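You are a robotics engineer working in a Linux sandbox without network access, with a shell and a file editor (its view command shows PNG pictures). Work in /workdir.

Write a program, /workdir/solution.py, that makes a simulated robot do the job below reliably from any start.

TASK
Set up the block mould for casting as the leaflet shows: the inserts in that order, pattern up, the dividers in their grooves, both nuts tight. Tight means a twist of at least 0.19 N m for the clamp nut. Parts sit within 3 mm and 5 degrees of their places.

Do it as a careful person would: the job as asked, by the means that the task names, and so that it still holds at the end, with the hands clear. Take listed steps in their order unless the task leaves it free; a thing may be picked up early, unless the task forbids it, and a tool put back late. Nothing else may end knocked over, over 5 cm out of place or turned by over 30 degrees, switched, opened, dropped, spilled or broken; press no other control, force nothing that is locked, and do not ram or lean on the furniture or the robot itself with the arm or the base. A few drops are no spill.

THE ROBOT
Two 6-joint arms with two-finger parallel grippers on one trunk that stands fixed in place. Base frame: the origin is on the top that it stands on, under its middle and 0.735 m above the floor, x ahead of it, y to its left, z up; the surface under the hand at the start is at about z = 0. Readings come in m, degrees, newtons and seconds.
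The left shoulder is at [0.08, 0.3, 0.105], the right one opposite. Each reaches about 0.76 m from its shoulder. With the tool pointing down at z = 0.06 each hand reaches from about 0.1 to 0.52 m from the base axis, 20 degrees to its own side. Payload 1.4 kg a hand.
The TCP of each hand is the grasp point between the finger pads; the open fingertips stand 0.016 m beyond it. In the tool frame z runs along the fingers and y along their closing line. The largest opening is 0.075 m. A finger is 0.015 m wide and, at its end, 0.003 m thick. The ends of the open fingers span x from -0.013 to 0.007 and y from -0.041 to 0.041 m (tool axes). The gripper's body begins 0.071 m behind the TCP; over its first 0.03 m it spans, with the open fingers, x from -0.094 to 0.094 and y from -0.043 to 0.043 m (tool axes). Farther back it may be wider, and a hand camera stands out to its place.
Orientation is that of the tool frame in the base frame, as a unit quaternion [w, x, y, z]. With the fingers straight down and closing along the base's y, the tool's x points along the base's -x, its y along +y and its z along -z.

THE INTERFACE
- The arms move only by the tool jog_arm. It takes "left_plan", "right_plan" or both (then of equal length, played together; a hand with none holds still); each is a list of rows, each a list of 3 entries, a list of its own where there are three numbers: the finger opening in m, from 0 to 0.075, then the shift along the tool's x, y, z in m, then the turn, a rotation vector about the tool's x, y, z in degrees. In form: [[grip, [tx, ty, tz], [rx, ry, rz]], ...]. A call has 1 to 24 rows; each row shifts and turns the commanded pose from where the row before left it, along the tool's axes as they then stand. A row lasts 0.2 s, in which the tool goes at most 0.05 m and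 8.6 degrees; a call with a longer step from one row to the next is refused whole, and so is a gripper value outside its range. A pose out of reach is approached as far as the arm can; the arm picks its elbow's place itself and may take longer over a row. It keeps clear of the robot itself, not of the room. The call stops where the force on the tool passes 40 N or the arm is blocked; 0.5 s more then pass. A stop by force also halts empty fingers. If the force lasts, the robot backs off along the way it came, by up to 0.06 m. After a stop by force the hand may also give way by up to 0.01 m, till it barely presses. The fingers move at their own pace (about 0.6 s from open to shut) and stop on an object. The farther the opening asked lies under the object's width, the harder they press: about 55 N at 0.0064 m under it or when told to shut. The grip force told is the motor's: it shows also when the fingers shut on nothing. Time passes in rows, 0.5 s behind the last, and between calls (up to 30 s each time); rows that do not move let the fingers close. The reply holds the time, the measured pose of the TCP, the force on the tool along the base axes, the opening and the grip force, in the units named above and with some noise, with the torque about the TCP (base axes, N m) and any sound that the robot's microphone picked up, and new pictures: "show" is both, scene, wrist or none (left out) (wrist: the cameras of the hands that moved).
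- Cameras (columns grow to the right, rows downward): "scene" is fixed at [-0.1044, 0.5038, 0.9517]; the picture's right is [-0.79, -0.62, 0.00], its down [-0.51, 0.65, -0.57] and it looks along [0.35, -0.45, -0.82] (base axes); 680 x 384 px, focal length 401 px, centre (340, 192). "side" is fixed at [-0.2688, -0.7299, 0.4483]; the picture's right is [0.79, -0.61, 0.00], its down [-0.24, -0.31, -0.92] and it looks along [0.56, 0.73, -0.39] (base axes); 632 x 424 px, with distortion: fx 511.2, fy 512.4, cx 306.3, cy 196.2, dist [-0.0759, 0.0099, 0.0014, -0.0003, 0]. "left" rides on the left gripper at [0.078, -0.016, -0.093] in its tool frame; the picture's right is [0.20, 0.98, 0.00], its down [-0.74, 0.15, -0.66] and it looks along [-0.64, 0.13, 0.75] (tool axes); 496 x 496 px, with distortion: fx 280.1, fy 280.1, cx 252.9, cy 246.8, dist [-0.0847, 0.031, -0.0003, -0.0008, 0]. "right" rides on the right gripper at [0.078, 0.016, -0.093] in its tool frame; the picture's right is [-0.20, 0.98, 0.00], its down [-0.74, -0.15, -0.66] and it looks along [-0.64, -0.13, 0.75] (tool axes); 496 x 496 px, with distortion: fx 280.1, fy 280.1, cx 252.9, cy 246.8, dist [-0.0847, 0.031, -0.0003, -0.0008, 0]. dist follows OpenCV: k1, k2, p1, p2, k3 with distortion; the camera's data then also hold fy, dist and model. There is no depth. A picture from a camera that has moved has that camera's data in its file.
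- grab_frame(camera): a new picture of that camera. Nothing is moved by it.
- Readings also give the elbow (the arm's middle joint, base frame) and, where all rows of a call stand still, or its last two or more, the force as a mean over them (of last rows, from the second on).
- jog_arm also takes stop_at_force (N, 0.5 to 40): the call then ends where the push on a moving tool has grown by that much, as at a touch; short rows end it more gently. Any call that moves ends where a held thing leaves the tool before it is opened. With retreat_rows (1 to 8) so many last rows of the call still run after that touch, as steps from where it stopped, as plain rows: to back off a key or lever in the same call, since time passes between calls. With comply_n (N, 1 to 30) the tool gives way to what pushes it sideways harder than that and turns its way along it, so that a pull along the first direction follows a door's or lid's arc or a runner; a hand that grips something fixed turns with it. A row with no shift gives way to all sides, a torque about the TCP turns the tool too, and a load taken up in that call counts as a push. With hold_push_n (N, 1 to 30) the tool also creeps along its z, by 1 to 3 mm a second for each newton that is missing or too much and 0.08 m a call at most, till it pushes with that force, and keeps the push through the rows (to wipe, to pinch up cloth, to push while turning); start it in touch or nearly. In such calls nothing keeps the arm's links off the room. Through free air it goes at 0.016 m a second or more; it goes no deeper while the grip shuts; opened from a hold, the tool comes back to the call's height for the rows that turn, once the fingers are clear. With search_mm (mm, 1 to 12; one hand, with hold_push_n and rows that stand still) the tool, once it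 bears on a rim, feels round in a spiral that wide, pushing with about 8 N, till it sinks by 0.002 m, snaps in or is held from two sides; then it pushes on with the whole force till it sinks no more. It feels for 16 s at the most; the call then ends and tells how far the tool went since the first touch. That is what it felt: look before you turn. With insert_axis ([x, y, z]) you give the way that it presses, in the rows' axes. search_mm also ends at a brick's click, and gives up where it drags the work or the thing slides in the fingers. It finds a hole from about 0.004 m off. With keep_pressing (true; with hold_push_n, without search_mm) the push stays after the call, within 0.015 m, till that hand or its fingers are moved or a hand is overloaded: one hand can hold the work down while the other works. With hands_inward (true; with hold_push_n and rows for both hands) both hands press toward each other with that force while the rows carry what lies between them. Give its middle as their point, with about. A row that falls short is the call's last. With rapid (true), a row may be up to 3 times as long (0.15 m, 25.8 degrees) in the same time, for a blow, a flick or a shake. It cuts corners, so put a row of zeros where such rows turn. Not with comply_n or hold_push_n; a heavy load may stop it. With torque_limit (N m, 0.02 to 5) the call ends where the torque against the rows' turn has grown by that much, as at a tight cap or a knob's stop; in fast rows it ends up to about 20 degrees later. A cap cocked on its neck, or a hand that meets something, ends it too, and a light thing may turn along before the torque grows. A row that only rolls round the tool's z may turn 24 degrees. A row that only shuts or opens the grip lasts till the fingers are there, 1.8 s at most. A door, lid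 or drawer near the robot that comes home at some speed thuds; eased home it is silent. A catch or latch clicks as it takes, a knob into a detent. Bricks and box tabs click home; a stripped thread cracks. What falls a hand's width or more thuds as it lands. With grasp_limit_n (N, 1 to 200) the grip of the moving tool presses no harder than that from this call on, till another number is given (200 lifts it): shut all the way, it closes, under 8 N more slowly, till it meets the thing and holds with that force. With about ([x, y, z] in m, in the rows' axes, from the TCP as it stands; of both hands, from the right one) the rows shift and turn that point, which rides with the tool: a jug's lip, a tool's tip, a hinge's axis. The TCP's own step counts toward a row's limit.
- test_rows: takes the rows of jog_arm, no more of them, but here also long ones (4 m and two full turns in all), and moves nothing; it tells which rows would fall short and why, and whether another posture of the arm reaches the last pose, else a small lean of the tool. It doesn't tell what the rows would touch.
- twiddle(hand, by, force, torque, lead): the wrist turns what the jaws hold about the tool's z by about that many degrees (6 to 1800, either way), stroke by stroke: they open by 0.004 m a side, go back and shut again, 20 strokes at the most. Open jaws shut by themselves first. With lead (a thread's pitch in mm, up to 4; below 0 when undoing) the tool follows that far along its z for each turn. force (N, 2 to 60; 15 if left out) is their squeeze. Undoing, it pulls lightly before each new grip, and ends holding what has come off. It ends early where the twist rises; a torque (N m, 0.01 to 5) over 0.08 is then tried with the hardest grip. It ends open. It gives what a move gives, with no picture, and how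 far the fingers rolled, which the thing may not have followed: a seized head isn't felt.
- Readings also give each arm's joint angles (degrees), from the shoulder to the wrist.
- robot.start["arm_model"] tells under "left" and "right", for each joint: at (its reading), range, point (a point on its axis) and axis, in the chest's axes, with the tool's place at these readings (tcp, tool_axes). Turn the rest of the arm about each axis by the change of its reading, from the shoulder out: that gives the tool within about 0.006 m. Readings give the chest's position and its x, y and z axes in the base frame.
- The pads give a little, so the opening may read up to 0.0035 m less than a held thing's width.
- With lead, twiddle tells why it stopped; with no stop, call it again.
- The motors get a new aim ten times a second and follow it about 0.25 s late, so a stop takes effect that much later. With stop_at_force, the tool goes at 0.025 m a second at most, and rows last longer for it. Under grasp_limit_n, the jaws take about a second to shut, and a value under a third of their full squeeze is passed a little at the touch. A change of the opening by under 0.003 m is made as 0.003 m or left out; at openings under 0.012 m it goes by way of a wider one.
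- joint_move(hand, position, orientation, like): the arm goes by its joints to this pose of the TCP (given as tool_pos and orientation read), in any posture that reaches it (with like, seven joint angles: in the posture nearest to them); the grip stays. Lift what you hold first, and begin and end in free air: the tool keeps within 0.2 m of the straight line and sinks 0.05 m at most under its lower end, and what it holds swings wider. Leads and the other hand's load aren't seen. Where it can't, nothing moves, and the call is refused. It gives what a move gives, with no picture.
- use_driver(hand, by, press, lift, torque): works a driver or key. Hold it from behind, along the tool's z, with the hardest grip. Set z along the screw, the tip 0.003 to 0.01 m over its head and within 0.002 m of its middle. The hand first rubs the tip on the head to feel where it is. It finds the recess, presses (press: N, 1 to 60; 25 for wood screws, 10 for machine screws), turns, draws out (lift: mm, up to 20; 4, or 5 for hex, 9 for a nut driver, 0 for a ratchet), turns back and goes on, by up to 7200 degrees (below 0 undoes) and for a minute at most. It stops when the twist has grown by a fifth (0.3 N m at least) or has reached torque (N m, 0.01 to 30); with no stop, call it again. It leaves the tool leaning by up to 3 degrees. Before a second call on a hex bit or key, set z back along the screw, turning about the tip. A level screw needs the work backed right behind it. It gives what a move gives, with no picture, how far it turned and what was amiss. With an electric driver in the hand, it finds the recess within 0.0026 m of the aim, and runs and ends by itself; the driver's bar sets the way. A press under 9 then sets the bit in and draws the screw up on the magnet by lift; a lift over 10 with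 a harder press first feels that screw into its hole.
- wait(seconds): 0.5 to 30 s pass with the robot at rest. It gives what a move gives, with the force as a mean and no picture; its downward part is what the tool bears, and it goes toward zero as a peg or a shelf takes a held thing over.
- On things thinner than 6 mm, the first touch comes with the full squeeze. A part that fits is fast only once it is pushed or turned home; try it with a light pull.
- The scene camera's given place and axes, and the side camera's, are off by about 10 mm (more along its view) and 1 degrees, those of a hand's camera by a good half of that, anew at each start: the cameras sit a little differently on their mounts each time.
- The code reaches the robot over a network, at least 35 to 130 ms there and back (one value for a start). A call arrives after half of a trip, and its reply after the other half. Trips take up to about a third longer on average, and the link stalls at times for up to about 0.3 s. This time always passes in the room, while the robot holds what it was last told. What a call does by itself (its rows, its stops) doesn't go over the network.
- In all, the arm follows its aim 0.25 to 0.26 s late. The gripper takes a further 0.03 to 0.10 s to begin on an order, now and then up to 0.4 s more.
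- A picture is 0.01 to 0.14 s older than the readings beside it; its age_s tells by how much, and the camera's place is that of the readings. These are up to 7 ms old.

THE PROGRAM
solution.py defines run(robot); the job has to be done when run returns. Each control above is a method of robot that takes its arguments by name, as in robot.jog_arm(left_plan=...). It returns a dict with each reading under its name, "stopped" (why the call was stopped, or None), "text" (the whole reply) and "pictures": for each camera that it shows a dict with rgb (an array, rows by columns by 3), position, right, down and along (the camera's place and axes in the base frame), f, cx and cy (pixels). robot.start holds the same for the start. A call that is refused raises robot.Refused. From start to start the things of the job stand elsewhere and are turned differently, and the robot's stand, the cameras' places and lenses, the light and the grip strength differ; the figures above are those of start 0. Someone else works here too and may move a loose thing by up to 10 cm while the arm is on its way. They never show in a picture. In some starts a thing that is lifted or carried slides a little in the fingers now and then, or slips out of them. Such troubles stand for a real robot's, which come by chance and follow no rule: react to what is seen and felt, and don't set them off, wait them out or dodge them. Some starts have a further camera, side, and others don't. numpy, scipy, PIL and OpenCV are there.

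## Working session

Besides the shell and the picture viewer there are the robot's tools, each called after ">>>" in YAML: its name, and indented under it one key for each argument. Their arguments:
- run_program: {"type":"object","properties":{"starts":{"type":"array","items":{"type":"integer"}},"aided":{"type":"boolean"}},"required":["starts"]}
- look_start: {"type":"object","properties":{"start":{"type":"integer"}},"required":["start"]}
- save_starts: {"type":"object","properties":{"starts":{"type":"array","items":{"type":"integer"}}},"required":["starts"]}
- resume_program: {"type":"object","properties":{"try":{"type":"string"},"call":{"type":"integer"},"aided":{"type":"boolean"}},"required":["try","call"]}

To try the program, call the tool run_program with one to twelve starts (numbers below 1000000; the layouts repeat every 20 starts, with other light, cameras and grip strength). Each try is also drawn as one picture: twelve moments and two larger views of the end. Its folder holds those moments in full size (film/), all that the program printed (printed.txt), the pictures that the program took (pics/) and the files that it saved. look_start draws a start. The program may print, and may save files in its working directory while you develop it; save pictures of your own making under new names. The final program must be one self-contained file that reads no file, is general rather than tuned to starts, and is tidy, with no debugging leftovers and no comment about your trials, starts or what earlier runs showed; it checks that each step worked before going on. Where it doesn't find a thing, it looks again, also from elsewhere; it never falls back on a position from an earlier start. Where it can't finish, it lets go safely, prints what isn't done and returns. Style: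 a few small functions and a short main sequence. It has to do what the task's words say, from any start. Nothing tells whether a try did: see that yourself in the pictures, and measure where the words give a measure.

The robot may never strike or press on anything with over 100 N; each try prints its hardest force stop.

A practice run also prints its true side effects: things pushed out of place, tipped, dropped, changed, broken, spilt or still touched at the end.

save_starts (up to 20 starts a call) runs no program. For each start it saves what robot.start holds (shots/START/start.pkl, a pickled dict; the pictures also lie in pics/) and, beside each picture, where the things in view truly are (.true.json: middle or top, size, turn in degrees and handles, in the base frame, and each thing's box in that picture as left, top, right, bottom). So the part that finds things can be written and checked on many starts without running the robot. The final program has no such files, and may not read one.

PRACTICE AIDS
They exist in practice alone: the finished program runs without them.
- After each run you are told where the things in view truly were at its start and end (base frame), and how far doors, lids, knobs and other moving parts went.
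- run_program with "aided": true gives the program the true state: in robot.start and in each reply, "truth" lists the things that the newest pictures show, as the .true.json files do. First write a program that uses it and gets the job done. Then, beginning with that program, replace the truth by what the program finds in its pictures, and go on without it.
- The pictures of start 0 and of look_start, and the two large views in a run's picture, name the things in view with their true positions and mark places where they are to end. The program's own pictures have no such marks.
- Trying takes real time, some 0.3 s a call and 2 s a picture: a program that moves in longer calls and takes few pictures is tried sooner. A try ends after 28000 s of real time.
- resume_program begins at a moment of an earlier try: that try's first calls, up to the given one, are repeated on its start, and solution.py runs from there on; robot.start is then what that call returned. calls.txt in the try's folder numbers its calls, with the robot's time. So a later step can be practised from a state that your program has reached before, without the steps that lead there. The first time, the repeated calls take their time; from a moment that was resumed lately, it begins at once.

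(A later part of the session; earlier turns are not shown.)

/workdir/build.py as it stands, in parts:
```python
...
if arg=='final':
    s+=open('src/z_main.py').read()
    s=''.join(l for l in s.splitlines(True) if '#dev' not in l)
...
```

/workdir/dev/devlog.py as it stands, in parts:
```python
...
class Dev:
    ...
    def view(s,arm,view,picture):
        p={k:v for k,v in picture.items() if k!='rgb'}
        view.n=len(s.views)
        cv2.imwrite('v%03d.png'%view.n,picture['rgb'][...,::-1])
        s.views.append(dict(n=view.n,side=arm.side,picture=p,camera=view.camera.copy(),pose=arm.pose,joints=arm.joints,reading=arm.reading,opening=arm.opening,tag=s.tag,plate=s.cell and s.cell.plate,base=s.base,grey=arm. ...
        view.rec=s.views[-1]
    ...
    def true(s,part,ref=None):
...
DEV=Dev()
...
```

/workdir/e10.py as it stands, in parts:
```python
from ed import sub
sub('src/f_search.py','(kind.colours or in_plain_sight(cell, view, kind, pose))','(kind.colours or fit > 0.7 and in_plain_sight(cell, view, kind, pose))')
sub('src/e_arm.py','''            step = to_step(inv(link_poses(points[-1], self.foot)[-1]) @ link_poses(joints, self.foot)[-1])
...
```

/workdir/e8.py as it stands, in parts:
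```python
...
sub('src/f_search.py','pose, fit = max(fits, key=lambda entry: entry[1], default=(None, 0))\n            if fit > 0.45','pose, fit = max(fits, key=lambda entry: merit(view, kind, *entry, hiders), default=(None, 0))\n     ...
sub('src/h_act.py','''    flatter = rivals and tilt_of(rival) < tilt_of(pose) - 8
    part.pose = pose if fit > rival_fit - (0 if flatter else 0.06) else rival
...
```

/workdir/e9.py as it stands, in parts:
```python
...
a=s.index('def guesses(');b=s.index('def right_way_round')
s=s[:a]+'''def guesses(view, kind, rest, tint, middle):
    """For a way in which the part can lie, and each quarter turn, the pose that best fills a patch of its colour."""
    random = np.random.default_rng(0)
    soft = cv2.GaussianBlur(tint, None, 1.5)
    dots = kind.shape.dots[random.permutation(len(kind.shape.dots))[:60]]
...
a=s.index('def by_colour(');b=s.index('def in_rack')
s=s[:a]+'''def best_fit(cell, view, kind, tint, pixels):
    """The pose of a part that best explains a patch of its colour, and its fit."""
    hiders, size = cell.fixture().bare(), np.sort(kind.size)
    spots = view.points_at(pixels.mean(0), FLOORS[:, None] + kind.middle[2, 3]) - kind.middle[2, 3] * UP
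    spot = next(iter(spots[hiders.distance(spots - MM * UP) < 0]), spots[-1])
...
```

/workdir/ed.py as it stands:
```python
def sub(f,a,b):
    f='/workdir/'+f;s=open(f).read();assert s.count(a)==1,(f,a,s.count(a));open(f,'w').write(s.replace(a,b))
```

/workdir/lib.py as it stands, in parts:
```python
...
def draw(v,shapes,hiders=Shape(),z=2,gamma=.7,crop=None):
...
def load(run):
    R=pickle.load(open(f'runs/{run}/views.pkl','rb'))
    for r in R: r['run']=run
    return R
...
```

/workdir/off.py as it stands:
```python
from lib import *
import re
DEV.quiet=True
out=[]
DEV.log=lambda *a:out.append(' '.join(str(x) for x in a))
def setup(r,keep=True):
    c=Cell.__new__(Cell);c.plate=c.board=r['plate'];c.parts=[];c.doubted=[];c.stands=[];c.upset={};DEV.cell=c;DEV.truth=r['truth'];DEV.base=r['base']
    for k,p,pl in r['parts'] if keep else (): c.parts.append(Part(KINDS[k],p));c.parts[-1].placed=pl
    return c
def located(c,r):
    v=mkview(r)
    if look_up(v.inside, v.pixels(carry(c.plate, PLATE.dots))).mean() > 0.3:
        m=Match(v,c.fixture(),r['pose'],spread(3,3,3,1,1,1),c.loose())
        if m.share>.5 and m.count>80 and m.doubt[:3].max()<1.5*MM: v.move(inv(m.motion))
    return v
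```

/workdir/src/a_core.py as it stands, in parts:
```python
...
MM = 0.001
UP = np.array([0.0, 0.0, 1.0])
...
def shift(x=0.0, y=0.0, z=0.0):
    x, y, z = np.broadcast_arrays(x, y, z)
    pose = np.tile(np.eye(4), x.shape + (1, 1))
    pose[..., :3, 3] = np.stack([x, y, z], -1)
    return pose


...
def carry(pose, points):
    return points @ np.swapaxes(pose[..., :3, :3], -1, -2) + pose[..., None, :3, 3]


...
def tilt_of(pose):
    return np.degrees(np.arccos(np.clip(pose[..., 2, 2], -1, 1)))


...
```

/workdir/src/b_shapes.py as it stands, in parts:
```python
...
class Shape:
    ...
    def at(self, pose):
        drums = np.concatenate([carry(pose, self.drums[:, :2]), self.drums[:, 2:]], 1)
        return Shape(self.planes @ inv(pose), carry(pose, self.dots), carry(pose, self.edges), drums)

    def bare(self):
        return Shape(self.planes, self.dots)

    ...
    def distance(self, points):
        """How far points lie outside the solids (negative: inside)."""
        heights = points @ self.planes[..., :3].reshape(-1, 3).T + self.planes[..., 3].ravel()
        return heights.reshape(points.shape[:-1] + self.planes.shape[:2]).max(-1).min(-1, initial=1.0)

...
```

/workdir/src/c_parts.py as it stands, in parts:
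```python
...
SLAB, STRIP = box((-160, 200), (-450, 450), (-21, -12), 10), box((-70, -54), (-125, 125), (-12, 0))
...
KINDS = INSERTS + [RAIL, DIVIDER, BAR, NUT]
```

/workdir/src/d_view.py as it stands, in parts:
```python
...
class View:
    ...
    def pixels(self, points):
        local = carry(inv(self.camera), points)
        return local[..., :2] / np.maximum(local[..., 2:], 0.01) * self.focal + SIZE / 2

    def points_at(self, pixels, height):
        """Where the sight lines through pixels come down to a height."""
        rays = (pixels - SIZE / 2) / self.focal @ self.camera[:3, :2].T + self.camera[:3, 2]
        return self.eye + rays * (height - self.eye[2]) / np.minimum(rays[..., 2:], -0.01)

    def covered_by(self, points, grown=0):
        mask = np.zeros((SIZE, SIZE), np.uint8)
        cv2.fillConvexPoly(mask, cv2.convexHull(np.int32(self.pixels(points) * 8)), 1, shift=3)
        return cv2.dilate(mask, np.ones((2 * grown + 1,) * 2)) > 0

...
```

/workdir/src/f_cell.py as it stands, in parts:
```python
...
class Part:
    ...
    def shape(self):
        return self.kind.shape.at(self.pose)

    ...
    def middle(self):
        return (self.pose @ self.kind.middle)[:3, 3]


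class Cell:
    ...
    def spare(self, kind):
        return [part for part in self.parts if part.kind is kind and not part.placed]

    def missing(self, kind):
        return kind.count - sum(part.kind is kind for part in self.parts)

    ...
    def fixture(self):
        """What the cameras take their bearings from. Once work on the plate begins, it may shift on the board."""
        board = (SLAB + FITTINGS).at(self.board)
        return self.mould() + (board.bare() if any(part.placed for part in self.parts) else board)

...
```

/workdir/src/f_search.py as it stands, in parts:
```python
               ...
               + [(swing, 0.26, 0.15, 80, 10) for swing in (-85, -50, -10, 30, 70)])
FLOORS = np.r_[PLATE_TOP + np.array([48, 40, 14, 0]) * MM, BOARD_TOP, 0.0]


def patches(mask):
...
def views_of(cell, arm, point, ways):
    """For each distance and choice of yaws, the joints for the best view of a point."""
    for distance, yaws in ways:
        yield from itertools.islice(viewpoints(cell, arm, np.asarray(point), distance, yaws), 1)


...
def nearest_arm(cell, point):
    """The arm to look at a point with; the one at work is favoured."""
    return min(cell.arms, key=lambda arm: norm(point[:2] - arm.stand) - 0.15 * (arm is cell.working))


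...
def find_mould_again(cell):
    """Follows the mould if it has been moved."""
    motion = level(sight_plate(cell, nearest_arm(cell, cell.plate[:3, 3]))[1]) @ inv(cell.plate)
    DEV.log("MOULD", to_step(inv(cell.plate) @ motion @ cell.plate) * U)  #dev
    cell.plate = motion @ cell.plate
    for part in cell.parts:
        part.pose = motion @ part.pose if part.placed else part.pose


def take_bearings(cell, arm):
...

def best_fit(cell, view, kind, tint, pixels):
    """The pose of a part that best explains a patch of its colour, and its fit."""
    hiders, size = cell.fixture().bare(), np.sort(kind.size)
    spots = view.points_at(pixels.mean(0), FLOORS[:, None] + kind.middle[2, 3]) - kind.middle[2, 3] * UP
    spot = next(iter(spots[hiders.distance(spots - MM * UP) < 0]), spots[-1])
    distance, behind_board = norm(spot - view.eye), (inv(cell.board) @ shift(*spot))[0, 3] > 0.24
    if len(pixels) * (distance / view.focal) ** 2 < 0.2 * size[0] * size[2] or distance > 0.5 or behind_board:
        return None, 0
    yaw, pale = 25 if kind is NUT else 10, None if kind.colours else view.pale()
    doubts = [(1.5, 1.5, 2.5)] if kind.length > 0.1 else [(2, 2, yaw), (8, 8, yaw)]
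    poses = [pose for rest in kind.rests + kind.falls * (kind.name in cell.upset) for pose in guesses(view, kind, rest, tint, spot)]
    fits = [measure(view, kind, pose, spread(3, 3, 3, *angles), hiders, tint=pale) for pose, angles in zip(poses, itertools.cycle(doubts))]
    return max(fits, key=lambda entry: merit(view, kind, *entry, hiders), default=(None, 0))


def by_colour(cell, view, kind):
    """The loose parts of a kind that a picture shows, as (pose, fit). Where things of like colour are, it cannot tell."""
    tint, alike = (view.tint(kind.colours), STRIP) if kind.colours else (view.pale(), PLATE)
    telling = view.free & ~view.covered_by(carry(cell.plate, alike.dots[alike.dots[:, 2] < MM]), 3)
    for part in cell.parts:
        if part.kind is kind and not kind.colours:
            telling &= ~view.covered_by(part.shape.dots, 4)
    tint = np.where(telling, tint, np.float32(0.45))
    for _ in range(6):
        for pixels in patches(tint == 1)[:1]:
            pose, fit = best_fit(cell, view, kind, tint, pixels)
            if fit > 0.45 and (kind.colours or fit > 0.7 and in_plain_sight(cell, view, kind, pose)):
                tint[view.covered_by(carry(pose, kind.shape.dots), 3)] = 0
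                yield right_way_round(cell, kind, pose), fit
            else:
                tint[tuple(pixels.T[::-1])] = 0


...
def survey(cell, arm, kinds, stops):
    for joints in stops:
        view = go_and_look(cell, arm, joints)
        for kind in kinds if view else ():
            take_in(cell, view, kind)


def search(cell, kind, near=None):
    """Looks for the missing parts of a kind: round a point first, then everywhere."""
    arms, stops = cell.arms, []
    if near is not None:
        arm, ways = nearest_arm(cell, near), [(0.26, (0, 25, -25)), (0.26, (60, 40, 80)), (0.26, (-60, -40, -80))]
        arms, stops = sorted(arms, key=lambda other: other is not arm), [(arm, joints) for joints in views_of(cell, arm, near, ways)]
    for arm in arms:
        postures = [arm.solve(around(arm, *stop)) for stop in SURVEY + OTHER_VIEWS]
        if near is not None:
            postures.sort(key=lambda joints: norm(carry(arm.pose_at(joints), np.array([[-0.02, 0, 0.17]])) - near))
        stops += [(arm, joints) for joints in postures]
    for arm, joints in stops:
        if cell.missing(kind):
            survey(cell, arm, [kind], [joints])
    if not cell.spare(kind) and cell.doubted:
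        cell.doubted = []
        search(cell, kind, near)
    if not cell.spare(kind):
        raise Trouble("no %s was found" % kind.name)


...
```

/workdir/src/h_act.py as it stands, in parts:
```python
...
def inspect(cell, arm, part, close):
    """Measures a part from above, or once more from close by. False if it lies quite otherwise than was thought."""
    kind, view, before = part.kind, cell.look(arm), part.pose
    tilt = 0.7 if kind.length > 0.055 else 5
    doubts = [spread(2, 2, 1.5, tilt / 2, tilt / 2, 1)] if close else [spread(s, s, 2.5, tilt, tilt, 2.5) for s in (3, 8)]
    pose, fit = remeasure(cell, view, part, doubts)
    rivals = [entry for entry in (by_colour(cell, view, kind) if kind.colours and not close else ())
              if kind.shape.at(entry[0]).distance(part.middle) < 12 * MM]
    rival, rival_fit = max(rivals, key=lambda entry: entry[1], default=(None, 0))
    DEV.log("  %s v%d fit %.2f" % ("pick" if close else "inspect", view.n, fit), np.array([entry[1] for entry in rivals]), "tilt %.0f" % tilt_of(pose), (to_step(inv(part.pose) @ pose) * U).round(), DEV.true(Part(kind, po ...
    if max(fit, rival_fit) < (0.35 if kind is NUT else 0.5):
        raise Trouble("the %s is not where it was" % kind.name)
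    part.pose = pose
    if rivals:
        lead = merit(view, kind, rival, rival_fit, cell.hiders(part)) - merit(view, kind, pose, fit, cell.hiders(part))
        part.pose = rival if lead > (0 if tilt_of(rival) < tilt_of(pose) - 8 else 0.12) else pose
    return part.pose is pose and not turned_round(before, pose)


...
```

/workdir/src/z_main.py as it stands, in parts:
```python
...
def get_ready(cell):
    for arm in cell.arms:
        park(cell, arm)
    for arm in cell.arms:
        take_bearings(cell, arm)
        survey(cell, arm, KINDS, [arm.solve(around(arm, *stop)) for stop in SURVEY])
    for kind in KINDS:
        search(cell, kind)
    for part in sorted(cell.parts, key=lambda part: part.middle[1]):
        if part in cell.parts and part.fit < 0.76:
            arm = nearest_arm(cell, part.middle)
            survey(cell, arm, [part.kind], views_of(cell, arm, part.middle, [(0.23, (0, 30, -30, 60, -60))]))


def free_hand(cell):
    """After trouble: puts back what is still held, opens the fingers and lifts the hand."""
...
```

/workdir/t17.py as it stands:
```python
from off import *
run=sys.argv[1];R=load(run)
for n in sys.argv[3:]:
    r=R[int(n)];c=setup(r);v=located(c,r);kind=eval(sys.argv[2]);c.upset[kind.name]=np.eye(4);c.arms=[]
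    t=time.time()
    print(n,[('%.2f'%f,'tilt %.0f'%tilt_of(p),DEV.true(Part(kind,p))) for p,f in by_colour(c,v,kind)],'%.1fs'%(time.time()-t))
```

```bash
cd /workdir && cat > e11.py <<'EOF'
from ed import sub
f='src/f_search.py'
sub(f,'''    distance, behind_board = norm(spot - view.eye), (inv(cell.board) @ shift(*spot))[0, 3] > 0.24
    if len(pixels) * (distance / view.focal) ** 2 < 0.2 * size[0] * size[2] or distance > 0.5 or behind_board:
        return None, 0
''','''    distance, on_board = norm(spot - view.eye), carry(inv(cell.board), spot[None])[0]
    too_far = distance > 0.5 or on_board[0] > 0.24 or SLAB.distance(on_board) > 0.21 - kind.length / 2
    if too_far or len(pixels) * (distance / view.focal) ** 2 < 0.2 * size[0] * size[2]:
        return None, 0
''')
sub(f,'''def best_fit(cell, view, kind, tint, pixels):
    """The pose of a part that best explains a patch of its colour, and its fit."""
    hiders, size = cell.fixture().bare(), np.sort(kind.size)
''','''def best_fit(cell, view, kind, tint, pixels, neighbours):
    """The pose of a part that best explains a patch of its colour, and its fit."""
    hiders, size = cell.fixture().bare(), np.sort(kind.size)
''')
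EOF
python3 - <<'EOF'
import re
s=open('/workdir/src/b_shapes.py').read()
print(s)
print(open('/workdir/src/d_view.py').read())
EOF
```

```text
# ---------------------------------------------------------------- shapes (built from millimetres)

class Shape:
    """Convex solids for sight lines and clearance, and the lines that show in a picture."""

    def __init__(self, planes=(), dots=(), edges=(), drums=()):
        self.planes = np.reshape(planes, (-1, 14, 4))
        self.dots = np.reshape(dots, (-1, 3))
        self.edges = np.reshape(edges, (-1, 2, 3))
        self.drums = np.reshape(drums, (-1, 3, 3))

    def __add__(self, other):
        return Shape(*map(np.concatenate, zip(vars(self).values(), vars(other).values())))

    def at(self, pose):
        drums = np.concatenate([carry(pose, self.drums[:, :2]), self.drums[:, 2:]], 1)
        return Shape(self.planes @ inv(pose), carry(pose, self.dots), carry(pose, self.edges), drums)

    def bare(self):
        return Shape(self.planes, self.dots)

    def near(self, point, reach):
        heights = self.planes[..., :3] @ point + self.planes[..., 3]
        return Shape(self.planes[heights.max(-1) < reach], self.dots[norm(self.dots - point, axis=1) < reach])

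    def lines_from(self, eye):
        """The short pieces of all edges and of the drums' outlines."""
        lines = [self.edges]
        for bottom, top, (radius, _, _) in self.drums:
            axis = (top - bottom) / norm(top - bottom)
            side = np.cross(axis, eye - bottom)
            sine = min(radius / norm(side), 1.0)
            side /= norm(side)
            for sign in (-1, 1):
                out = radius * (sign * side * np.sqrt(1 - sine ** 2) + np.cross(side, axis) * sine)
                lines.append(pieces(bottom + out, top + out, 2 * MM))
        return np.concatenate(lines)

    def distance(self, points):
        """How far points lie outside the solids (negative: inside)."""
        heights = points @ self.planes[..., :3].reshape(-1, 3).T + self.planes[..., 3].ravel()
        return heights.reshape(points.shape[:-1] + self.planes.shape[:2]).max(-1).min(-1, initial=1.0)

    def hides(self, eye, points, margin):
        """Which points lie behind the solids, these grown by the margin."""
        start = self.planes[..., :3] @ eye + self.planes[..., 3] - margin
        rate = np.einsum("nc,mkc->nmk", points - eye, self.planes[..., :3])
        crossing = -start / np.where(rate == 0, 1e-12, rate)
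        enter = np.where(rate < 0, crossing, 0.0).max(-1)
        leave = np.where(rate >= 0, crossing, 1.0).min(-1)
        return (np.maximum(enter, 0.0) < np.minimum(leave, 1.0)).any(-1)


def pieces(start, end, length):
    points = np.linspace(start, end, max(2, int(norm(end - start) / length)) + 1)
    return np.stack([points[:-1], points[1:]], 1)


def line(*corners, length=3):
    corners = np.array(corners, float) * MM
    return Shape(edges=np.concatenate([pieces(a, b, length * MM) for a, b in zip(corners, corners[1:])]))


def rectangle(xs, ys, z, length=3):
    return line(*[(xs[i], ys[j], z) for i, j in ((0, 0), (1, 0), (1, 1), (0, 1), (0, 0))], length=length)


def circle(x, y, z, radius):
    angles = np.linspace(0, 2 * np.pi, int(2 * radius) + 7)
    points = np.c_[x + radius * np.cos(angles), y + radius * np.sin(angles), np.full(len(angles), z)] * MM
    return Shape(edges=np.stack([points[:-1], points[1:]], 1))


def solid(corners, spacing=8):
    """The convex hull of the corners, with dots along its ridges."""
    hull = ConvexHull(np.array(corners, float) * MM)
    planes = np.unique(hull.equations.round(7) + 0.0, axis=0)
    if len(planes) > 14: raise ValueError(len(planes))  #dev
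    touching = np.abs(hull.points @ planes[:, :3].T + planes[:, 3]) < 1e-6
    ridges = [pieces(hull.points[i], hull.points[j], spacing * MM) for i, j in itertools.combinations(hull.vertices, 2)
              if (touching[i] & touching[j]).sum() > 1]
    return Shape(np.resize(planes, (14, 4)), np.unique(np.concatenate(ridges).reshape(-1, 3).round(6), axis=0))


def box(xs, ys, zs, length=3):
    uprights = [line((x, y, zs[0]), (x, y, zs[1]), length=length) for x in xs for y in ys]
    rims = [rectangle(xs, ys, z, length) for z in zs]
    return sum(uprights + rims, solid(list(itertools.product(xs, ys, zs)), 3 * length))


def drum(x, y, zs, radius, sides=12):
    angles = np.arange(sides) * 2 * np.pi / sides
    body = solid([(x + radius * np.cos(a), y + radius * np.sin(a), z) for a in angles for z in zs])
    return body + Shape(drums=np.array([(x, y, zs[0]), (x, y, zs[1]), (radius, 0, 0)]) * MM)



# ---------------------------------------------------------------- pictures

SIZE = 544
FAINT_EDGE = 0.025


class View:
    """A hand-camera picture, freed of distortion, with the camera's pose and the hand in front of it."""

    def __init__(self, picture, camera, hand, grey=0.0):
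        self.camera, self.hand, self.focal, self.located = camera, hand, picture["f"], False
        lens = np.array([[picture["f"], 0, picture["cx"]], [0, picture.get("fy", picture["f"]), picture["cy"]], [0, 0, 1]])
        plain = np.array([[self.focal, 0, SIZE / 2], [0, self.focal, SIZE / 2], [0, 0, 1]])
        source, _ = cv2.initUndistortRectifyMap(lens, np.array(picture.get("dist", np.zeros(5))), None, plain,
                                                (SIZE, SIZE), cv2.CV_32FC2)
        rgb = cv2.remap(np.float32(picture["rgb"]), source, None, cv2.INTER_CUBIC, borderMode=cv2.BORDER_REPLICATE)
        self.rgb = np.maximum(rgb, 0)
        self.inside = np.zeros((SIZE, SIZE), bool)
        self.inside[3:-3, 3:-3] = ((source > 3) & (source < np.array(picture["rgb"].shape[1::-1]) - 4)).all(-1)[3:-3, 3:-3]
        self.tones = np.log(self.rgb + 12)
        levels = np.log(cv2.GaussianBlur(self.rgb, None, 0.9) + 2)
        self.chroma = levels[..., ::2] - levels[..., 1:2] - grey
        self.free = self.inside.copy()
        for planes in hand.planes:
            self.free &= ~self.covered_by(hand.dots[Shape(planes).distance(hand.dots) < 1e-5], 2)
        smooth = cv2.GaussianBlur(self.tones, None, 0.8)
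        slope = (cv2.Scharr(smooth, -1, 1, 0) + 1j * cv2.Scharr(smooth, -1, 0, 1)) / 32
        heading = (slope ** 2).mean(-1)
        heading *= self.inside / (cv2.dilate(np.abs(heading), np.ones((3, 3))) + FAINT_EDGE ** 2)
        self.headings = np.dstack([heading.real, heading.imag]).astype(np.float32)

    @property
    def eye(self):
        return self.camera[:3, 3]

    def move(self, motion):
        self.camera, self.hand = motion @ self.camera, self.hand.at(motion)

    def pixels(self, points):
        local = carry(inv(self.camera), points)
        return local[..., :2] / np.maximum(local[..., 2:], 0.01) * self.focal + SIZE / 2

    def points_at(self, pixels, height):
        """Where the sight lines through pixels come down to a height."""
        rays = (pixels - SIZE / 2) / self.focal @ self.camera[:3, :2].T + self.camera[:3, 2]
        return self.eye + rays * (height - self.eye[2]) / np.minimum(rays[..., 2:], -0.01)

    def covered_by(self, points, grown=0):
        mask = np.zeros((SIZE, SIZE), np.uint8)
        cv2.fillConvexPoly(mask, cv2.convexHull(np.int32(self.pixels(points) * 8)), 1, shift=3)
        return cv2.dilate(mask, np.ones((2 * grown + 1,) * 2)) > 0

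    def tint(self, colours):
        """Where the picture has one of the colours."""
        table = cv2.fillPoly(np.zeros((SIZE, SIZE), np.uint8), [np.int32(np.multiply(colours, 100) + SIZE / 2)], 1)
        return np.float32(look_up(table, self.chroma * 100 + SIZE / 2) * (self.rgb.max(-1) > 12) * self.inside)

    def pale(self):
        """Where the picture is grey, and lighter than its surroundings."""
        light = cv2.GaussianBlur(self.rgb[..., 2], None, 1.5)
        return self.tint(GREY) * (light > 1.35 * cv2.medianBlur(np.uint8(np.minimum(light, 255)), 121) + 4)

    def shows(self, points, hiders=Shape()):
        ahead = (points - self.eye) @ self.camera[:3, 2] > 0.02
        seen = ahead & look_up(self.inside, self.pixels(points))
        seen[seen] = ~(self.hand + hiders).hides(self.eye, points[seen], 0.6 * MM)
        return seen

    def lines(self, shape, hiders=Shape()):
        """The pieces of a shape's edges that this picture can show."""
        lines = shape.lines_from(self.eye)
        lines = lines[self.shows(lines.mean(1), hiders)]
        lines = lines[~shape.hides(self.eye, lines.mean(1), -0.15 * MM)]
        return lines[norm(np.diff(self.pixels(lines), axis=1)[:, 0], axis=1) > 0.8]

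    def crossings(self, lines):
        """Middles and normals of line pieces in the picture."""
        ends = self.pixels(lines)
        along = ends[..., 1, :] - ends[..., 0, :]
        return ends.mean(-2), along[..., ::-1] * [1, -1] / (norm(along, axis=-1, keepdims=True) + 1e-9)

    def agreement(self, lines, blur=0.7):
        """How well each line piece runs along an edge of the picture (0 to 1)."""
        middles, normals = self.crossings(lines)
        headings = look_up(cv2.GaussianBlur(self.headings, None, blur), middles)
        nx, ny = np.moveaxis(normals, -1, 0)
        return np.maximum(headings[..., 0] * (nx * nx - ny * ny) + headings[..., 1] * 2 * nx * ny, 0)

    def edges_near(self, middles, normals, reach):
        """Offsets along the normals to the nearest clear edge, and its strength."""
        offsets = np.arange(-reach - 2, reach + 2.1, 0.5)
        across = middles[:, None] + offsets[:, None] * normals[:, None]
        along = (normals[:, ::-1] * [1, -1])[:, None]
        profile = sum(cv2.remap(self.rgb, np.float32(across + k * along), None, cv2.INTER_CUBIC) + 12 for k in range(-2, 3))
        profile /= np.maximum(profile.mean(1, keepdims=True), 12)
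        slope = norm(ndimage.gaussian_filter1d(profile, 1.5, axis=1, order=1), axis=2) * 2 / np.sqrt(3)
        before, here, after = slope[:, 2:-4], slope[:, 3:-3], slope[:, 4:-2]
        merit = ((here > before) & (here >= after)) * here / (here + FAINT_EDGE) / (1 + (offsets[3:-3] / reach) ** 2)
        best = np.arange(len(merit)), merit.argmax(1)
        bend = np.minimum(before - 2 * here + after, -1e-9)[best]
        return offsets[3:-3][best[1]] + 0.25 * (before - after)[best] / bend, here[best] * (merit[best] > 0)


def look_up(image, pixels):
    column, row = np.moveaxis(np.clip(np.rint(pixels), 0, SIZE - 1).astype(int), -1, 0)
    return image[row, column]


# ---------------------------------------------------------------- matching a model to a picture

def rarity(lines):
    """Weights that let the few lines across a long part count nearly as much as the many along it."""
    ways = np.diff(lines, axis=1)[:, 0]
    ways /= norm(ways, axis=1, keepdims=True)
    weights = ((np.abs(ways @ ways.T) > 0.8).sum(1) + 8.0) ** -0.75
    return weights / weights.sum()


class Match:
    """The motion that brings a shape onto its edges in a picture, within a spread about a pivot."""

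    def __init__(self, view, shape, pivot, spread, hiders=Shape(), tint=None):
        self.view, self.pivot, self.spread = view, pivot, spread
        self.step, self.count, self.share, self.doubt = np.zeros(6), 0, 0.0, spread
        lines = view.lines(shape, hiders)
        if len(lines) >= 12:
            self.search(lines, shape.dots[view.shows(shape.dots, hiders)], tint)
        for reaches in ((2.5, 2.0), (1.5, 1.5, 1.5)):
            lines = carry(inv(self.motion), view.lines(shape.at(self.motion), hiders))
            for reach in reaches if len(lines) >= 12 else ():
                self.refine(lines, reach)

    @property
    def motion(self):
        return self.motions(self.step)

    def motions(self, steps):
        """Steps are counted in standard deviations."""
        return self.pivot @ from_step(steps * self.spread) @ inv(self.pivot)

    def moved(self, steps, lines):
        return carry(self.motions(steps), lines.reshape(-1, 3)).reshape(steps.shape[:-1] + lines.shape)

    def search(self, lines, dots, tint):
        """Draws ever closer crowds of poses round those that lie best on edges and on the part's colour."""
        view, random = self.view, np.random.default_rng(0)
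        lines = lines[np.argsort(random.exponential(size=len(lines)) / rarity(lines))[:140]]
        dots, weights = dots[random.permutation(len(dots))[:60]], rarity(lines)
        tint = None if tint is None else cv2.GaussianBlur(tint, None, 1)

        def ranked(steps, blur):
            score = view.agreement(self.moved(steps, lines), blur) @ weights
            if tint is not None and len(dots):
                score += 0.5 * look_up(tint, view.pixels(self.moved(steps, dots))).mean(1)
            return steps[np.argsort(0.002 * (steps ** 2).sum(1) - score)]

        steps = np.r_[[np.zeros(6)], random.normal(size=(1200, 6))]
        for _ in range(9):
            scatter = np.median(norm(view.pixels(self.moved(steps[:100], lines[:, 0])).std(0), axis=-1))
            best = ranked(steps, np.clip(scatter / 4, 0.7, 3.0))[:20]
            if scatter < 1.2:
                break
            noise = random.multivariate_normal(np.zeros(6), np.cov(best.T) + 1e-6 * np.eye(6), 300)
            steps = np.r_[best[random.integers(0, 20, 300) * random.integers(1, 21, 300) // 20] + 0.7 * noise, best]
        slides = np.linspace(-4, 4, 81)[:, None, None] * np.eye(6)[:3]
        self.step = ranked(best[0] + slides.reshape(-1, 6), 0.7)[0]

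    def refine(self, lines, reach):
        middles, normals = self.view.crossings(self.moved(self.step + np.r_[[np.zeros(6)], 0.01 * np.eye(6)], lines))
        offsets, strength = self.view.edges_near(middles[0], normals[0], reach)
        rates = ((middles[1:] - middles[0]) * normals[0]).sum(-1).T / 0.01
        change = np.zeros(6)
        for scale in (reach / 2, reach / 3, reach / 4):
            misses = offsets - rates @ change
            weights = strength ** 2 / (strength ** 2 + FAINT_EDGE ** 2) / (1 + (misses / scale) ** 2)
            stiffness = rates.T * weights @ rates + np.eye(6)
            change = np.linalg.solve(stiffness, rates.T * weights @ offsets - self.step)
        self.step = self.step + change
        found = (np.abs(offsets - rates @ change) < 0.7) & (strength > 0.4 * FAINT_EDGE)
        self.count, self.share = found.sum(), found @ rarity(lines)
        self.doubt = np.sqrt(np.diag(inv(stiffness))) * self.spread


def by_marks(view, kind, pose, may_turn):
    """A long part slid along itself, or turned round, where its holes and grooves clearly stand out more so."""
    slides = shift(y=np.arange(-62, 63) * MM)
    poses = np.concatenate([pose @ slides] + [pose @ kind.middle @ HALF_TURN @ inv(kind.middle) @ slides] * may_turn)
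    pixels = view.pixels(carry(poses, kind.marks.reshape(-1, 3))).reshape(len(poses), -1, 3, 2)
    before, inside, behind = np.moveaxis(look_up(cv2.GaussianBlur(view.tones, None, 0.8), pixels), 2, 0)
    contrast = np.minimum(norm(inside - before, axis=-1), norm(inside - behind, axis=-1)) - norm(before - behind, axis=-1) / 2
    score = (np.clip(contrast, 0, 0.4) * look_up(view.free, pixels).all(-1)).sum(1)
    score[len(slides):] *= 0.65
    best = np.flatnonzero(score >= 0.95 * score.max())
    return poses[best[len(best) // 2]] if score.max() > 1.3 * score[61:64].max() + 0.8 else None


def turned_round(before, after):
    return before[:3, 0] @ after[:3, 0] < 0


def measure(view, kind, pose, doubt, hiders=Shape(), pads=None, tint=None):
    """The pose near a guess at which a part best fits the picture, and how well it fits (0 to 1)."""
    tint = view.tint(kind.colours) if kind.colours else tint
    pivot = place_of(pose @ kind.middle) if pads is None else pads
    match = Match(view, kind.shape.at(pose), pivot, doubt, hiders, tint)
    pose = match.motion @ pose
    slid = None if kind.marks is None else by_marks(view, kind, pose, may_turn=pads is None)
    if slid is not None:
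        other = Match(view, kind.shape.at(slid), pivot, np.minimum(doubt, spread(1, 1, 1, 1, 1, 1)), hiders, tint)
        DEV.log("    slide", to_step(inv(pose) @ slid) * U, "%.2f %.2f" % (match.share, other.share))  #dev
        if other.share > match.share - (0.12 if turned_round(pose, slid) else 0.02):
            match, pose = other, other.motion @ slid
    DEV.match(view, kind.name, match, kind.shape.at(pose), hiders)  #dev
    if tint is None:
        return pose, match.share
    dots = carry(pose, kind.shape.dots)
    body = view.covered_by(dots) & view.free
    halo = view.covered_by(dots, 5) & view.free
    glare = view.rgb[..., :2].min(-1) > 235
    overlap = np.maximum(tint, glare)[body].sum() / (body.sum() + tint[halo & ~body].sum() + 1)
    return pose, np.sqrt(match.share * overlap) * min(1, look_up(view.inside, view.pixels(dots)).mean() / 0.7)


def merit(view, kind, pose, fit, hiders):
    """A finer measure than the fit, for telling apart the ways in which one part may lie."""
    lines = view.lines(kind.shape.at(pose), hiders)
    return fit + (view.agreement(lines) @ rarity(lines) if len(lines) >= 12 else 0)
```

```bash
cd /workdir && grep -n "seen v\|KNOWN\|PLAN\|inspect\|TROUBLE" runs/033_start110/log.txt | grep -i "rail\|KNOWN" | cut -c1-170 | head -60
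```

```text
45:  seen v7 rail 0.96 0.81 tilt 1 0 TRUE [-2.4 -4.8  1.3] tilt 0 dyaw -0.5
80:  seen v9 rail 0.59 0.34 tilt 1 1 TRUE [-44.3 -68.4   4.1] tilt 0 dyaw 53.1
104:  seen v10 rail 0.56 0.37 tilt 0 1 TRUE [-33.2 -14.5   0.3] tilt 0 dyaw -28.2
109:  seen v10 rail 0.46 0.23 tilt 0 1 TRUE [  0.2 106.2   0.3] tilt 0 dyaw -50.6
124:  seen v11 rail 0.59 0.45 tilt 1 0 TRUE [-30.5  12.2   1.9] tilt 0 dyaw -21.1
133:  seen v11 rail 0.50 0.36 tilt 1 2 TRUE [ 17.8 -36.4   1.1] tilt 0 dyaw 22.8
245:  seen v21 rail 0.53 0.31 tilt 2 0 TRUE [  13.9 1111.6   11.4] tilt 0 dyaw 154.0
253:  seen v21 rail 0.65 0.40 tilt 4 0 TRUE [-135.7 1088.    12.1] tilt 0 dyaw -49.9
264:  seen v22 rail 0.68 0.45 tilt 2 0 TRUE [ 165.8 1082.3    6. ] tilt 0 dyaw 129.8
271:  seen v23 rail 0.70 0.51 tilt 3 0 TRUE [ 113.2 1085.9    7.4] tilt 0 dyaw -44.2
275:  seen v23 rail 0.63 0.39 tilt 2 0 TRUE [ -31.4 1092.4   10.8] tilt 0 dyaw -57.4
410:  seen v27 rail 0.54 0.38 tilt 2 0 TRUE [ -11.5 1083.2    9.4] tilt 0 dyaw 121.7
416:  seen v27 rail 0.61 0.43 tilt 2 0 TRUE [ -24.7 1174.6   10.5] tilt 0 dyaw -44.0
459:KNOWN clamp bar 0.81 tilt 1 TRUE [-2.  -1.3  1.4] tilt 0 dyaw -0.4
460:KNOWN clamp bar 0.78 tilt 1 TRUE [-1.  -0.3  0.7] tilt 0 dyaw -0.3
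461:KNOWN divider 0.82 tilt 0 TRUE [-0.2  0.4  0. ] tilt 0 dyaw 0.0
462:KNOWN divider 0.84 tilt 0 TRUE [-0.2  0.2  0.1] tilt 0 dyaw -0.1
463:KNOWN divider 0.83 tilt 1 TRUE [ 0.4 -1.3  2.4] tilt 0 dyaw -0.1
464:KNOWN divider 0.86 tilt 0 TRUE [-0.   0.   0.7] tilt 0 dyaw -0.1
465:KNOWN flower insert 0.86 tilt 1 TRUE [ 2.7 -6.2 -0.1] tilt 0 dyaw 0.4
466:KNOWN nut 0.77 tilt 0 TRUE [-1.6 -1.4  2.3] tilt 0
467:KNOWN nut 0.76 tilt 1 TRUE [-0.   3.5  2.5] tilt 0
468:KNOWN pyramid insert 0.83 tilt 0 TRUE [ 2.8 -6.4 -2.2] tilt 0 dyaw 0.4
469:KNOWN rail 0.81 tilt 1 TRUE [-2.4 -4.8  1.3] tilt 0 dyaw -0.5
470:KNOWN rail 0.51 tilt 3 TRUE [ 113.2 1085.9    7.4] tilt 0 dyaw -44.2
471:KNOWN ring insert 0.75 tilt 1 TRUE [-0.1 -0.3  0.9] tilt 0 dyaw -0.0
603:PLAN rail (True, 'left', array([ -2.  ,   2.69,  37.4 , 123.66, 123.66,  -7.56]), array([374.2 , 102.99,  21.5 ,   0.  ,   0.  ,  -1.64]))
668:PLAN rail (True, 'right', array([ -2.  ,   6.43,  37.46, 115.82, 115.82, -21.47]), array([298.23, 105.16,  21.5 ,   0.  ,   0.  , 178.36]))
691:TROUBLE the rail is not where it was TRUE [ 69.2 824.9  18. ] tilt 0 dyaw -48.2
714:  seen v63 rail 0.61 0.43 tilt 2 0 TRUE [-107.6  833.6   22.2] tilt 0 dyaw 116.8
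715:PLAN rail (False, 'right', array([  -2.  ,  -23.79,   36.54, -107.28,  107.28,   33.83]), array([221.69, 227.4 ,   9.5 ,   0.  ,   0.  ,  -1.64]))
751:TROUBLE the rail is not where it was TRUE [-107.6  833.6   20.1] tilt 0 dyaw 116.8
778:  seen v66 rail 0.58 0.47 tilt 2 0 TRUE [-13.3 781.9  19.8] tilt 0 dyaw 143.8
795:PLAN rail (False, 'right', array([  -2.  ,  -22.17,   37.12, -111.63,  111.63,   27.83]), array([221.69, 227.4 ,   9.5 ,   0.  ,   0.  ,  -1.64]))
808:TROUBLE the rail is not where it was TRUE [-13.3 781.9  19.5] tilt 0 dyaw 143.8
823:  seen v69 rail 0.49 0.33 tilt 0 0 TRUE [-42.6 857.2  19.5] tilt 0 dyaw 147.1
830:  seen v69 rail 0.61 0.40 tilt 1 0 TRUE [-189.9  850.    23.4] tilt 0 dyaw 121.7
831:PLAN rail (False, 'right', array([  -2.  ,  -53.26,   35.73, -102.8 ,  102.8 ,   39.46]), array([223.4 , 287.37,   9.5 ,   0.  ,   0.  ,  -1.64]))
865:TROUBLE the rail is not where it was TRUE [-189.9  850.    21.9] tilt 0 dyaw 121.7
891:  seen v72 rail 0.50 0.41 tilt 91 0 TRUE [-48.3 805.5  40.3] tilt 0 dyaw 40.5
906:PLAN rail (False, 'right', array([ 17.05, -60.6 ,  20.  ,  62.08, -79.46, -79.46]), array([ 298.18,  337.16,   14.37,  -23.3 ,  -13.01, -119.87]))
947:TROUBLE the rail is not where it was TRUE [-48.3 805.5  26. ] tilt 0 dyaw 40.5
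990:  seen v75 rail 0.76 0.56 tilt 2 0 TRUE [-185.7  845.4   24.9] tilt 0 dyaw 122.5
991:PLAN rail (False, 'right', array([  -2.  ,  -53.26,   35.73, -102.8 ,  102.8 ,   39.46]), array([223.4 , 287.37,   9.5 ,   0.  ,   0.  ,  -1.64]))
998:TROUBLE the rail is not where it was TRUE [-185.7  845.4   21.4] tilt 0 dyaw 122.5
1025:  seen v78 rail 0.52 0.43 tilt 4 0 TRUE [-56.3 806.9  26.9] tilt 0 dyaw -30.9
1042:PLAN rail (True, 'right', array([ -2.  ,  22.17,  37.12, 111.63, 111.63, -27.83]), array([298.23, 105.16,  21.5 ,   0.  ,   0.  , 178.36]))
1081:TROUBLE the rail is not where it was TRUE [-56.3 806.9  14.3] tilt 0 dyaw -30.9
1114:  seen v81 rail 0.65 0.46 tilt 2 0 TRUE [-185.2  844.3   20. ] tilt 0 dyaw 122.7
1115:PLAN rail (False, 'right', array([  -2.  ,  -71.26,   35.73, -102.8 ,  102.8 ,   39.46]), array([223.4 , 287.37,   9.5 ,   0.  ,   0.  ,  -1.64]))
1121:TROUBLE the rail is not where it was TRUE [-185.2  844.3   19.2] tilt 0 dyaw 122.7
1202:  seen v85 rail 0.46 0.25 tilt 2 0 TRUE [-40.1 839.3  19.9] tilt 0 dyaw 146.7
1203:PLAN rail (False, 'right', array([  -2.  ,  -22.17,   37.12, -111.63,  111.63,   27.83]), array([221.69, 227.4 ,   9.5 ,   0.  ,   0.  ,  -1.64]))
1246:TROUBLE the rail is not where it was TRUE [-40.1 839.3  19.5] tilt 0 dyaw 146.7
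1267:  seen v88 rail 0.57 0.40 tilt 1 0 TRUE [-147.1  843.6   27.5] tilt 0 dyaw -53.9
1283:PLAN rail (True, 'right', array([ -2.  ,  71.26,  35.73, 102.8 , 102.8 , -39.46]), array([298.23, 105.16,  21.5 ,   0.  ,   0.  , 178.36]))
1290:TROUBLE the rail is not where it was TRUE [-147.1  843.6   22.4] tilt 0 dyaw -53.9
1347:  seen v93 rail 0.63 0.36 tilt 4 0 TRUE [-212.9  850.2   30.4] tilt 0 dyaw -52.8
1365:  seen v93 rail 0.53 0.32 tilt 3 0 TRUE [-34.7 840.1  25.3] tilt 0 dyaw -29.2
1366:PLAN rail None
```

```bash
cd /workdir && cat > e11.py <<'EOF'
from ed import sub
f='src/f_search.py'
sub(f,'''    distance, behind_board = norm(spot - view.eye), (inv(cell.board) @ shift(*spot))[0, 3] > 0.24
    if len(pixels) * (distance / view.focal) ** 2 < 0.2 * size[0] * size[2] or distance > 0.5 or behind_board:
        return None, 0
''','''    distance, on_board = norm(spot - view.eye), (inv(cell.board) @ shift(*spot))[:3, 3]
    too_far = distance > 0.5 or on_board[0] > 0.24 or SLAB.distance(on_board) > 0.21 - kind.length / 2
    if too_far or len(pixels) * (distance / view.focal) ** 2 < 0.2 * size[0] * size[2]:
        return None, 0
''')
sub(f,'''def best_fit(cell, view, kind, tint, pixels):
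    """The pose of a part that best explains a patch of its colour, and its fit."""
    hiders, size = cell.fixture().bare(), np.sort(kind.size)
    spots = view.points_at(pixels.mean(0), FLOORS[:, None] + kind.middle[2, 3]) - kind.middle[2, 3] * UP
    spot = next(iter(spots[hiders.distance(spots - MM * UP) < 0]), spots[-1])
''','''def best_fit(cell, view, kind, tint, pixels, hiders):
    """The pose of a part that best explains a patch of its colour, and its fit."""
    size = np.sort(kind.size)
    spots = view.points_at(pixels.mean(0), FLOORS[:, None] + kind.middle[2, 3]) - kind.middle[2, 3] * UP
    spot = next(iter(spots[cell.fixture().distance(spots - MM * UP) < 0]), spots[-1])
''')
sub(f,'''def by_colour(cell, view, kind):
    """The loose parts of a kind that a picture shows, as (pose, fit). Where things of like colour are, it cannot tell."""
''','''def by_colour(cell, view, kind, without=None):
    """The loose parts of a kind that a picture shows, as (pose, fit). Where known things of like colour are, it cannot tell."""
''')
sub(f,'''    for part in cell.parts:
        if part.kind is kind and not kind.colours:
            telling &= ~view.covered_by(part.shape.dots, 4)
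''','''    hiders = cell.fixture().bare()
    for part in cell.parts:
        if part.kind is kind and part is not without and (part.placed or part.fit > SURE or not kind.colours):
            telling &= ~view.covered_by(part.shape.dots, 4)
            hiders += part.shape.bare()
''')
sub(f,'best_fit(cell, view, kind, tint, pixels)\n            if','best_fit(cell, view, kind, tint, pixels, hiders)\n            if')
sub(f,'''BOARD_TOP, 0.0]
''','''BOARD_TOP, 0.0]
SURE = 0.76  # a part that fits so well needs no second look
''')
sub(f,'''    for arm, joints in stops:
        if cell.missing(kind):
            survey''','''    for index, (arm, joints) in enumerate(stops):
        if cell.missing(kind) or any(part.fit < 0.62 - 0.015 * index for part in cell.spare(kind)):
            survey''')
sub(f,'"""Looks for the missing parts of a kind: round a point first, then everywhere."""','"""Looks for the missing and the doubtful parts of a kind: round a point first, then everywhere."""')
sub('src/h_act.py','by_colour(cell, view, kind) if','by_colour(cell, view, kind, part) if')
sub('src/z_main.py','''    for kind in KINDS:
        search(cell, kind)
    for part in sorted(cell.parts, key=lambda part: part.middle[1]):
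        if part in cell.parts and part.fit < 0.76:
            arm = nearest_arm(cell, part.middle)
            survey(cell, arm, [part.kind], views_of(cell, arm, part.middle, [(0.23, (0, 30, -30, 60, -60))]))
''','''    for part in sorted(cell.parts, key=lambda part: part.middle[1]):
        if part in cell.parts and part.fit < SURE:
            arm = nearest_arm(cell, part.middle)
            survey(cell, arm, [part.kind], views_of(cell, arm, part.middle, [(0.23, (0, 30, -30, 60, -60))]))
    for kind in KINDS:
        search(cell, kind)
''')
EOF
python3 e11.py && python3 build.py && cat lib.py && python3 t17.py 033_start110 RAIL 7 9 10 11 21 22 23 27
```

```text
1889 lines
import glob,pickle,time,sys,os
for _f in sorted(glob.glob('/workdir/src/[a-y]_*.py')): exec(compile(open(_f).read(),_f,'exec'))
from mont import mont
np.set_printoptions(precision=2,suppress=True,linewidth=150)
def cam_of(p):
    T=shift(*p['position']);T[:3,:3]=Rotation.from_matrix(np.array([p['right'],p['down'],p['along']]).T).as_matrix();return T
def tool_of(r,s):
    T=shift(*r[s+'_tool_pos']);T[:3,:3]=Rotation.from_quat(np.roll(r[s+'_orientation'],-1)).as_matrix();return T
def oldviews(path):
    log=pickle.load(open(path,'rb'));out=[];last=None
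    for s,r in log:
        if 'left_tool_pos' in r: last=r
        if 'taken' in r:
            p=r['pictures'][s];T=tool_of(last,s)
            v=View(p,cam_of(p),hand_shape(last[s+'_width']).at(T));v.tool=T;v.side=s;v.w=last[s+'_width'];v.truth=r.get('truth');v.reading=last
            out.append(v)
    return out
def draw(v,shapes,hiders=Shape(),z=2,gamma=.7,crop=None):
    im=(255*(v.rgb[...,::-1].clip(0,255)/255)**gamma).astype(np.uint8)
    im=cv2.resize(im,None,fx=z,fy=z,interpolation=cv2.INTER_CUBIC)
    allp=[]
    for k,s in enumerate(shapes):
        L=v.lines(s,hiders)
        if len(L)==0: continue
        P=(v.pixels(L.mean(1))+.5)*z-.5;allp.append(P)
        for p in P: cv2.circle(im,tuple(int(x) for x in np.rint(p*8)),6,[(0,255,0),(255,255,0),(0,255,255),(255,0,255)][k%4],-1,cv2.LINE_AA,3)
    if crop and allp:
        c=(allp[0].min(0)+allp[0].max(0))/2;h=crop*z//2
        x,y=np.clip(c-h,0,SIZE*z-2*h).astype(int);im=im[y:y+2*h,x:x+2*h]
    return im
exec(open('/workdir/dev/devlog.py').read())
def load(run):
    R=pickle.load(open(f'runs/{run}/views.pkl','rb'))
    for r in R: r['run']=run
    return R
def mkview(r,camera=None):
    p=dict(r['picture']);p['rgb']=cv2.imread('runs/%s/v%03d.png'%(r['run'],r['n']))[...,::-1].copy()
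    cam=r['camera'] if camera is None else camera
    pose=cam@inv(r['camera'])@r['pose']
    v=View(p,cam,hand_shape(r['opening']).at(pose),r.get('grey',0.));v.pose=pose;v.rec=r;v.n=r['n']
    return v
7 [('0.96', 'tilt 1', 'TRUE [-2.4 -4.8  1.3] tilt 0 dyaw -0.5')] 3.3s
9 [('0.59', 'tilt 1', 'TRUE [-44.3 -68.4   4.1] tilt 0 dyaw 53.1'), ('0.61', 'tilt 90', 'TRUE [ -37.9 -158.5    8.6] tilt 0 dyaw 110.6')] 3.5s
10 [('0.64', 'tilt 90', 'TRUE [ 12.2 -31.   10.6] tilt 0 dyaw -3.3'), ('0.45', 'tilt 2', 'TRUE [49.5 22.9 -4.1] tilt 0 dyaw 163.2')] 5.1s
11 [('0.59', 'tilt 1', 'TRUE [-30.5  12.2   1.9] tilt 0 dyaw -21.1'), ('0.58', 'tilt 89', 'TRUE [-73.1 -72.2  18.8] tilt 0 dyaw 117.1')] 11.9s
21 [] 0.2s
22 [] 0.1s
23 [] 0.1s
27 [] 0.2s
```

```bash
cd /workdir && cat > t23.py <<'EOF'
from off import *
run=sys.argv[1];R=load(run);ims=[]
for n in sys.argv[3:]:
    r=R[int(n)];c=setup(r);v=located(c,r);kind=eval(sys.argv[2]);c.arms=[]
    for p in c.parts:
        if p.kind is kind:
            e=DEV.true(p);print('  known',e)
            p.fit=0.81 if '-2.4' in e else 0.3
    t=time.time();res=list(by_colour(c,v,kind))
    print(n,[('%.2f'%f,'tilt %.0f'%tilt_of(p),DEV.true(Part(kind,p))) for p,f in res],'%.1fs'%(time.time()-t))
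    ims.append(draw(v,[kind.shape.at(p) for p,f in res],z=1))
cv2.imwrite('v/a.png',np.vstack([np.hstack(ims[i:i+3]) for i in range(0,len(ims),3)]))
EOF
python3 t23.py 033_start110 RAIL 6 7 8 9 10 11
```

```text
6 [] 0.0s
7 [('0.96', 'tilt 1', 'TRUE [-2.4 -4.8  1.3] tilt 0 dyaw -0.5')] 0.9s
  known TRUE [-2.4 -4.8  1.3] tilt 0 dyaw -0.5
8 [] 0.4s
  known TRUE [-2.4 -4.8  1.3] tilt 0 dyaw -0.5
9 [('0.72', 'tilt 1', 'TRUE [  9.6 -92.7   6.7] tilt 0 dyaw -175.6')] 0.8s
  known TRUE [-2.4 -4.8  1.3] tilt 0 dyaw -0.5
10 [('0.93', 'tilt 2', 'TRUE [ 1.9 -5.6  5.4] tilt 0 dyaw 0.4')] 1.3s
  known TRUE [-2.4 -4.8  1.3] tilt 0 dyaw -0.5
11 [('0.77', 'tilt 3', 'TRUE [-3.   0.5  2.4] tilt 0 dyaw 0.5')] 1.2s
```

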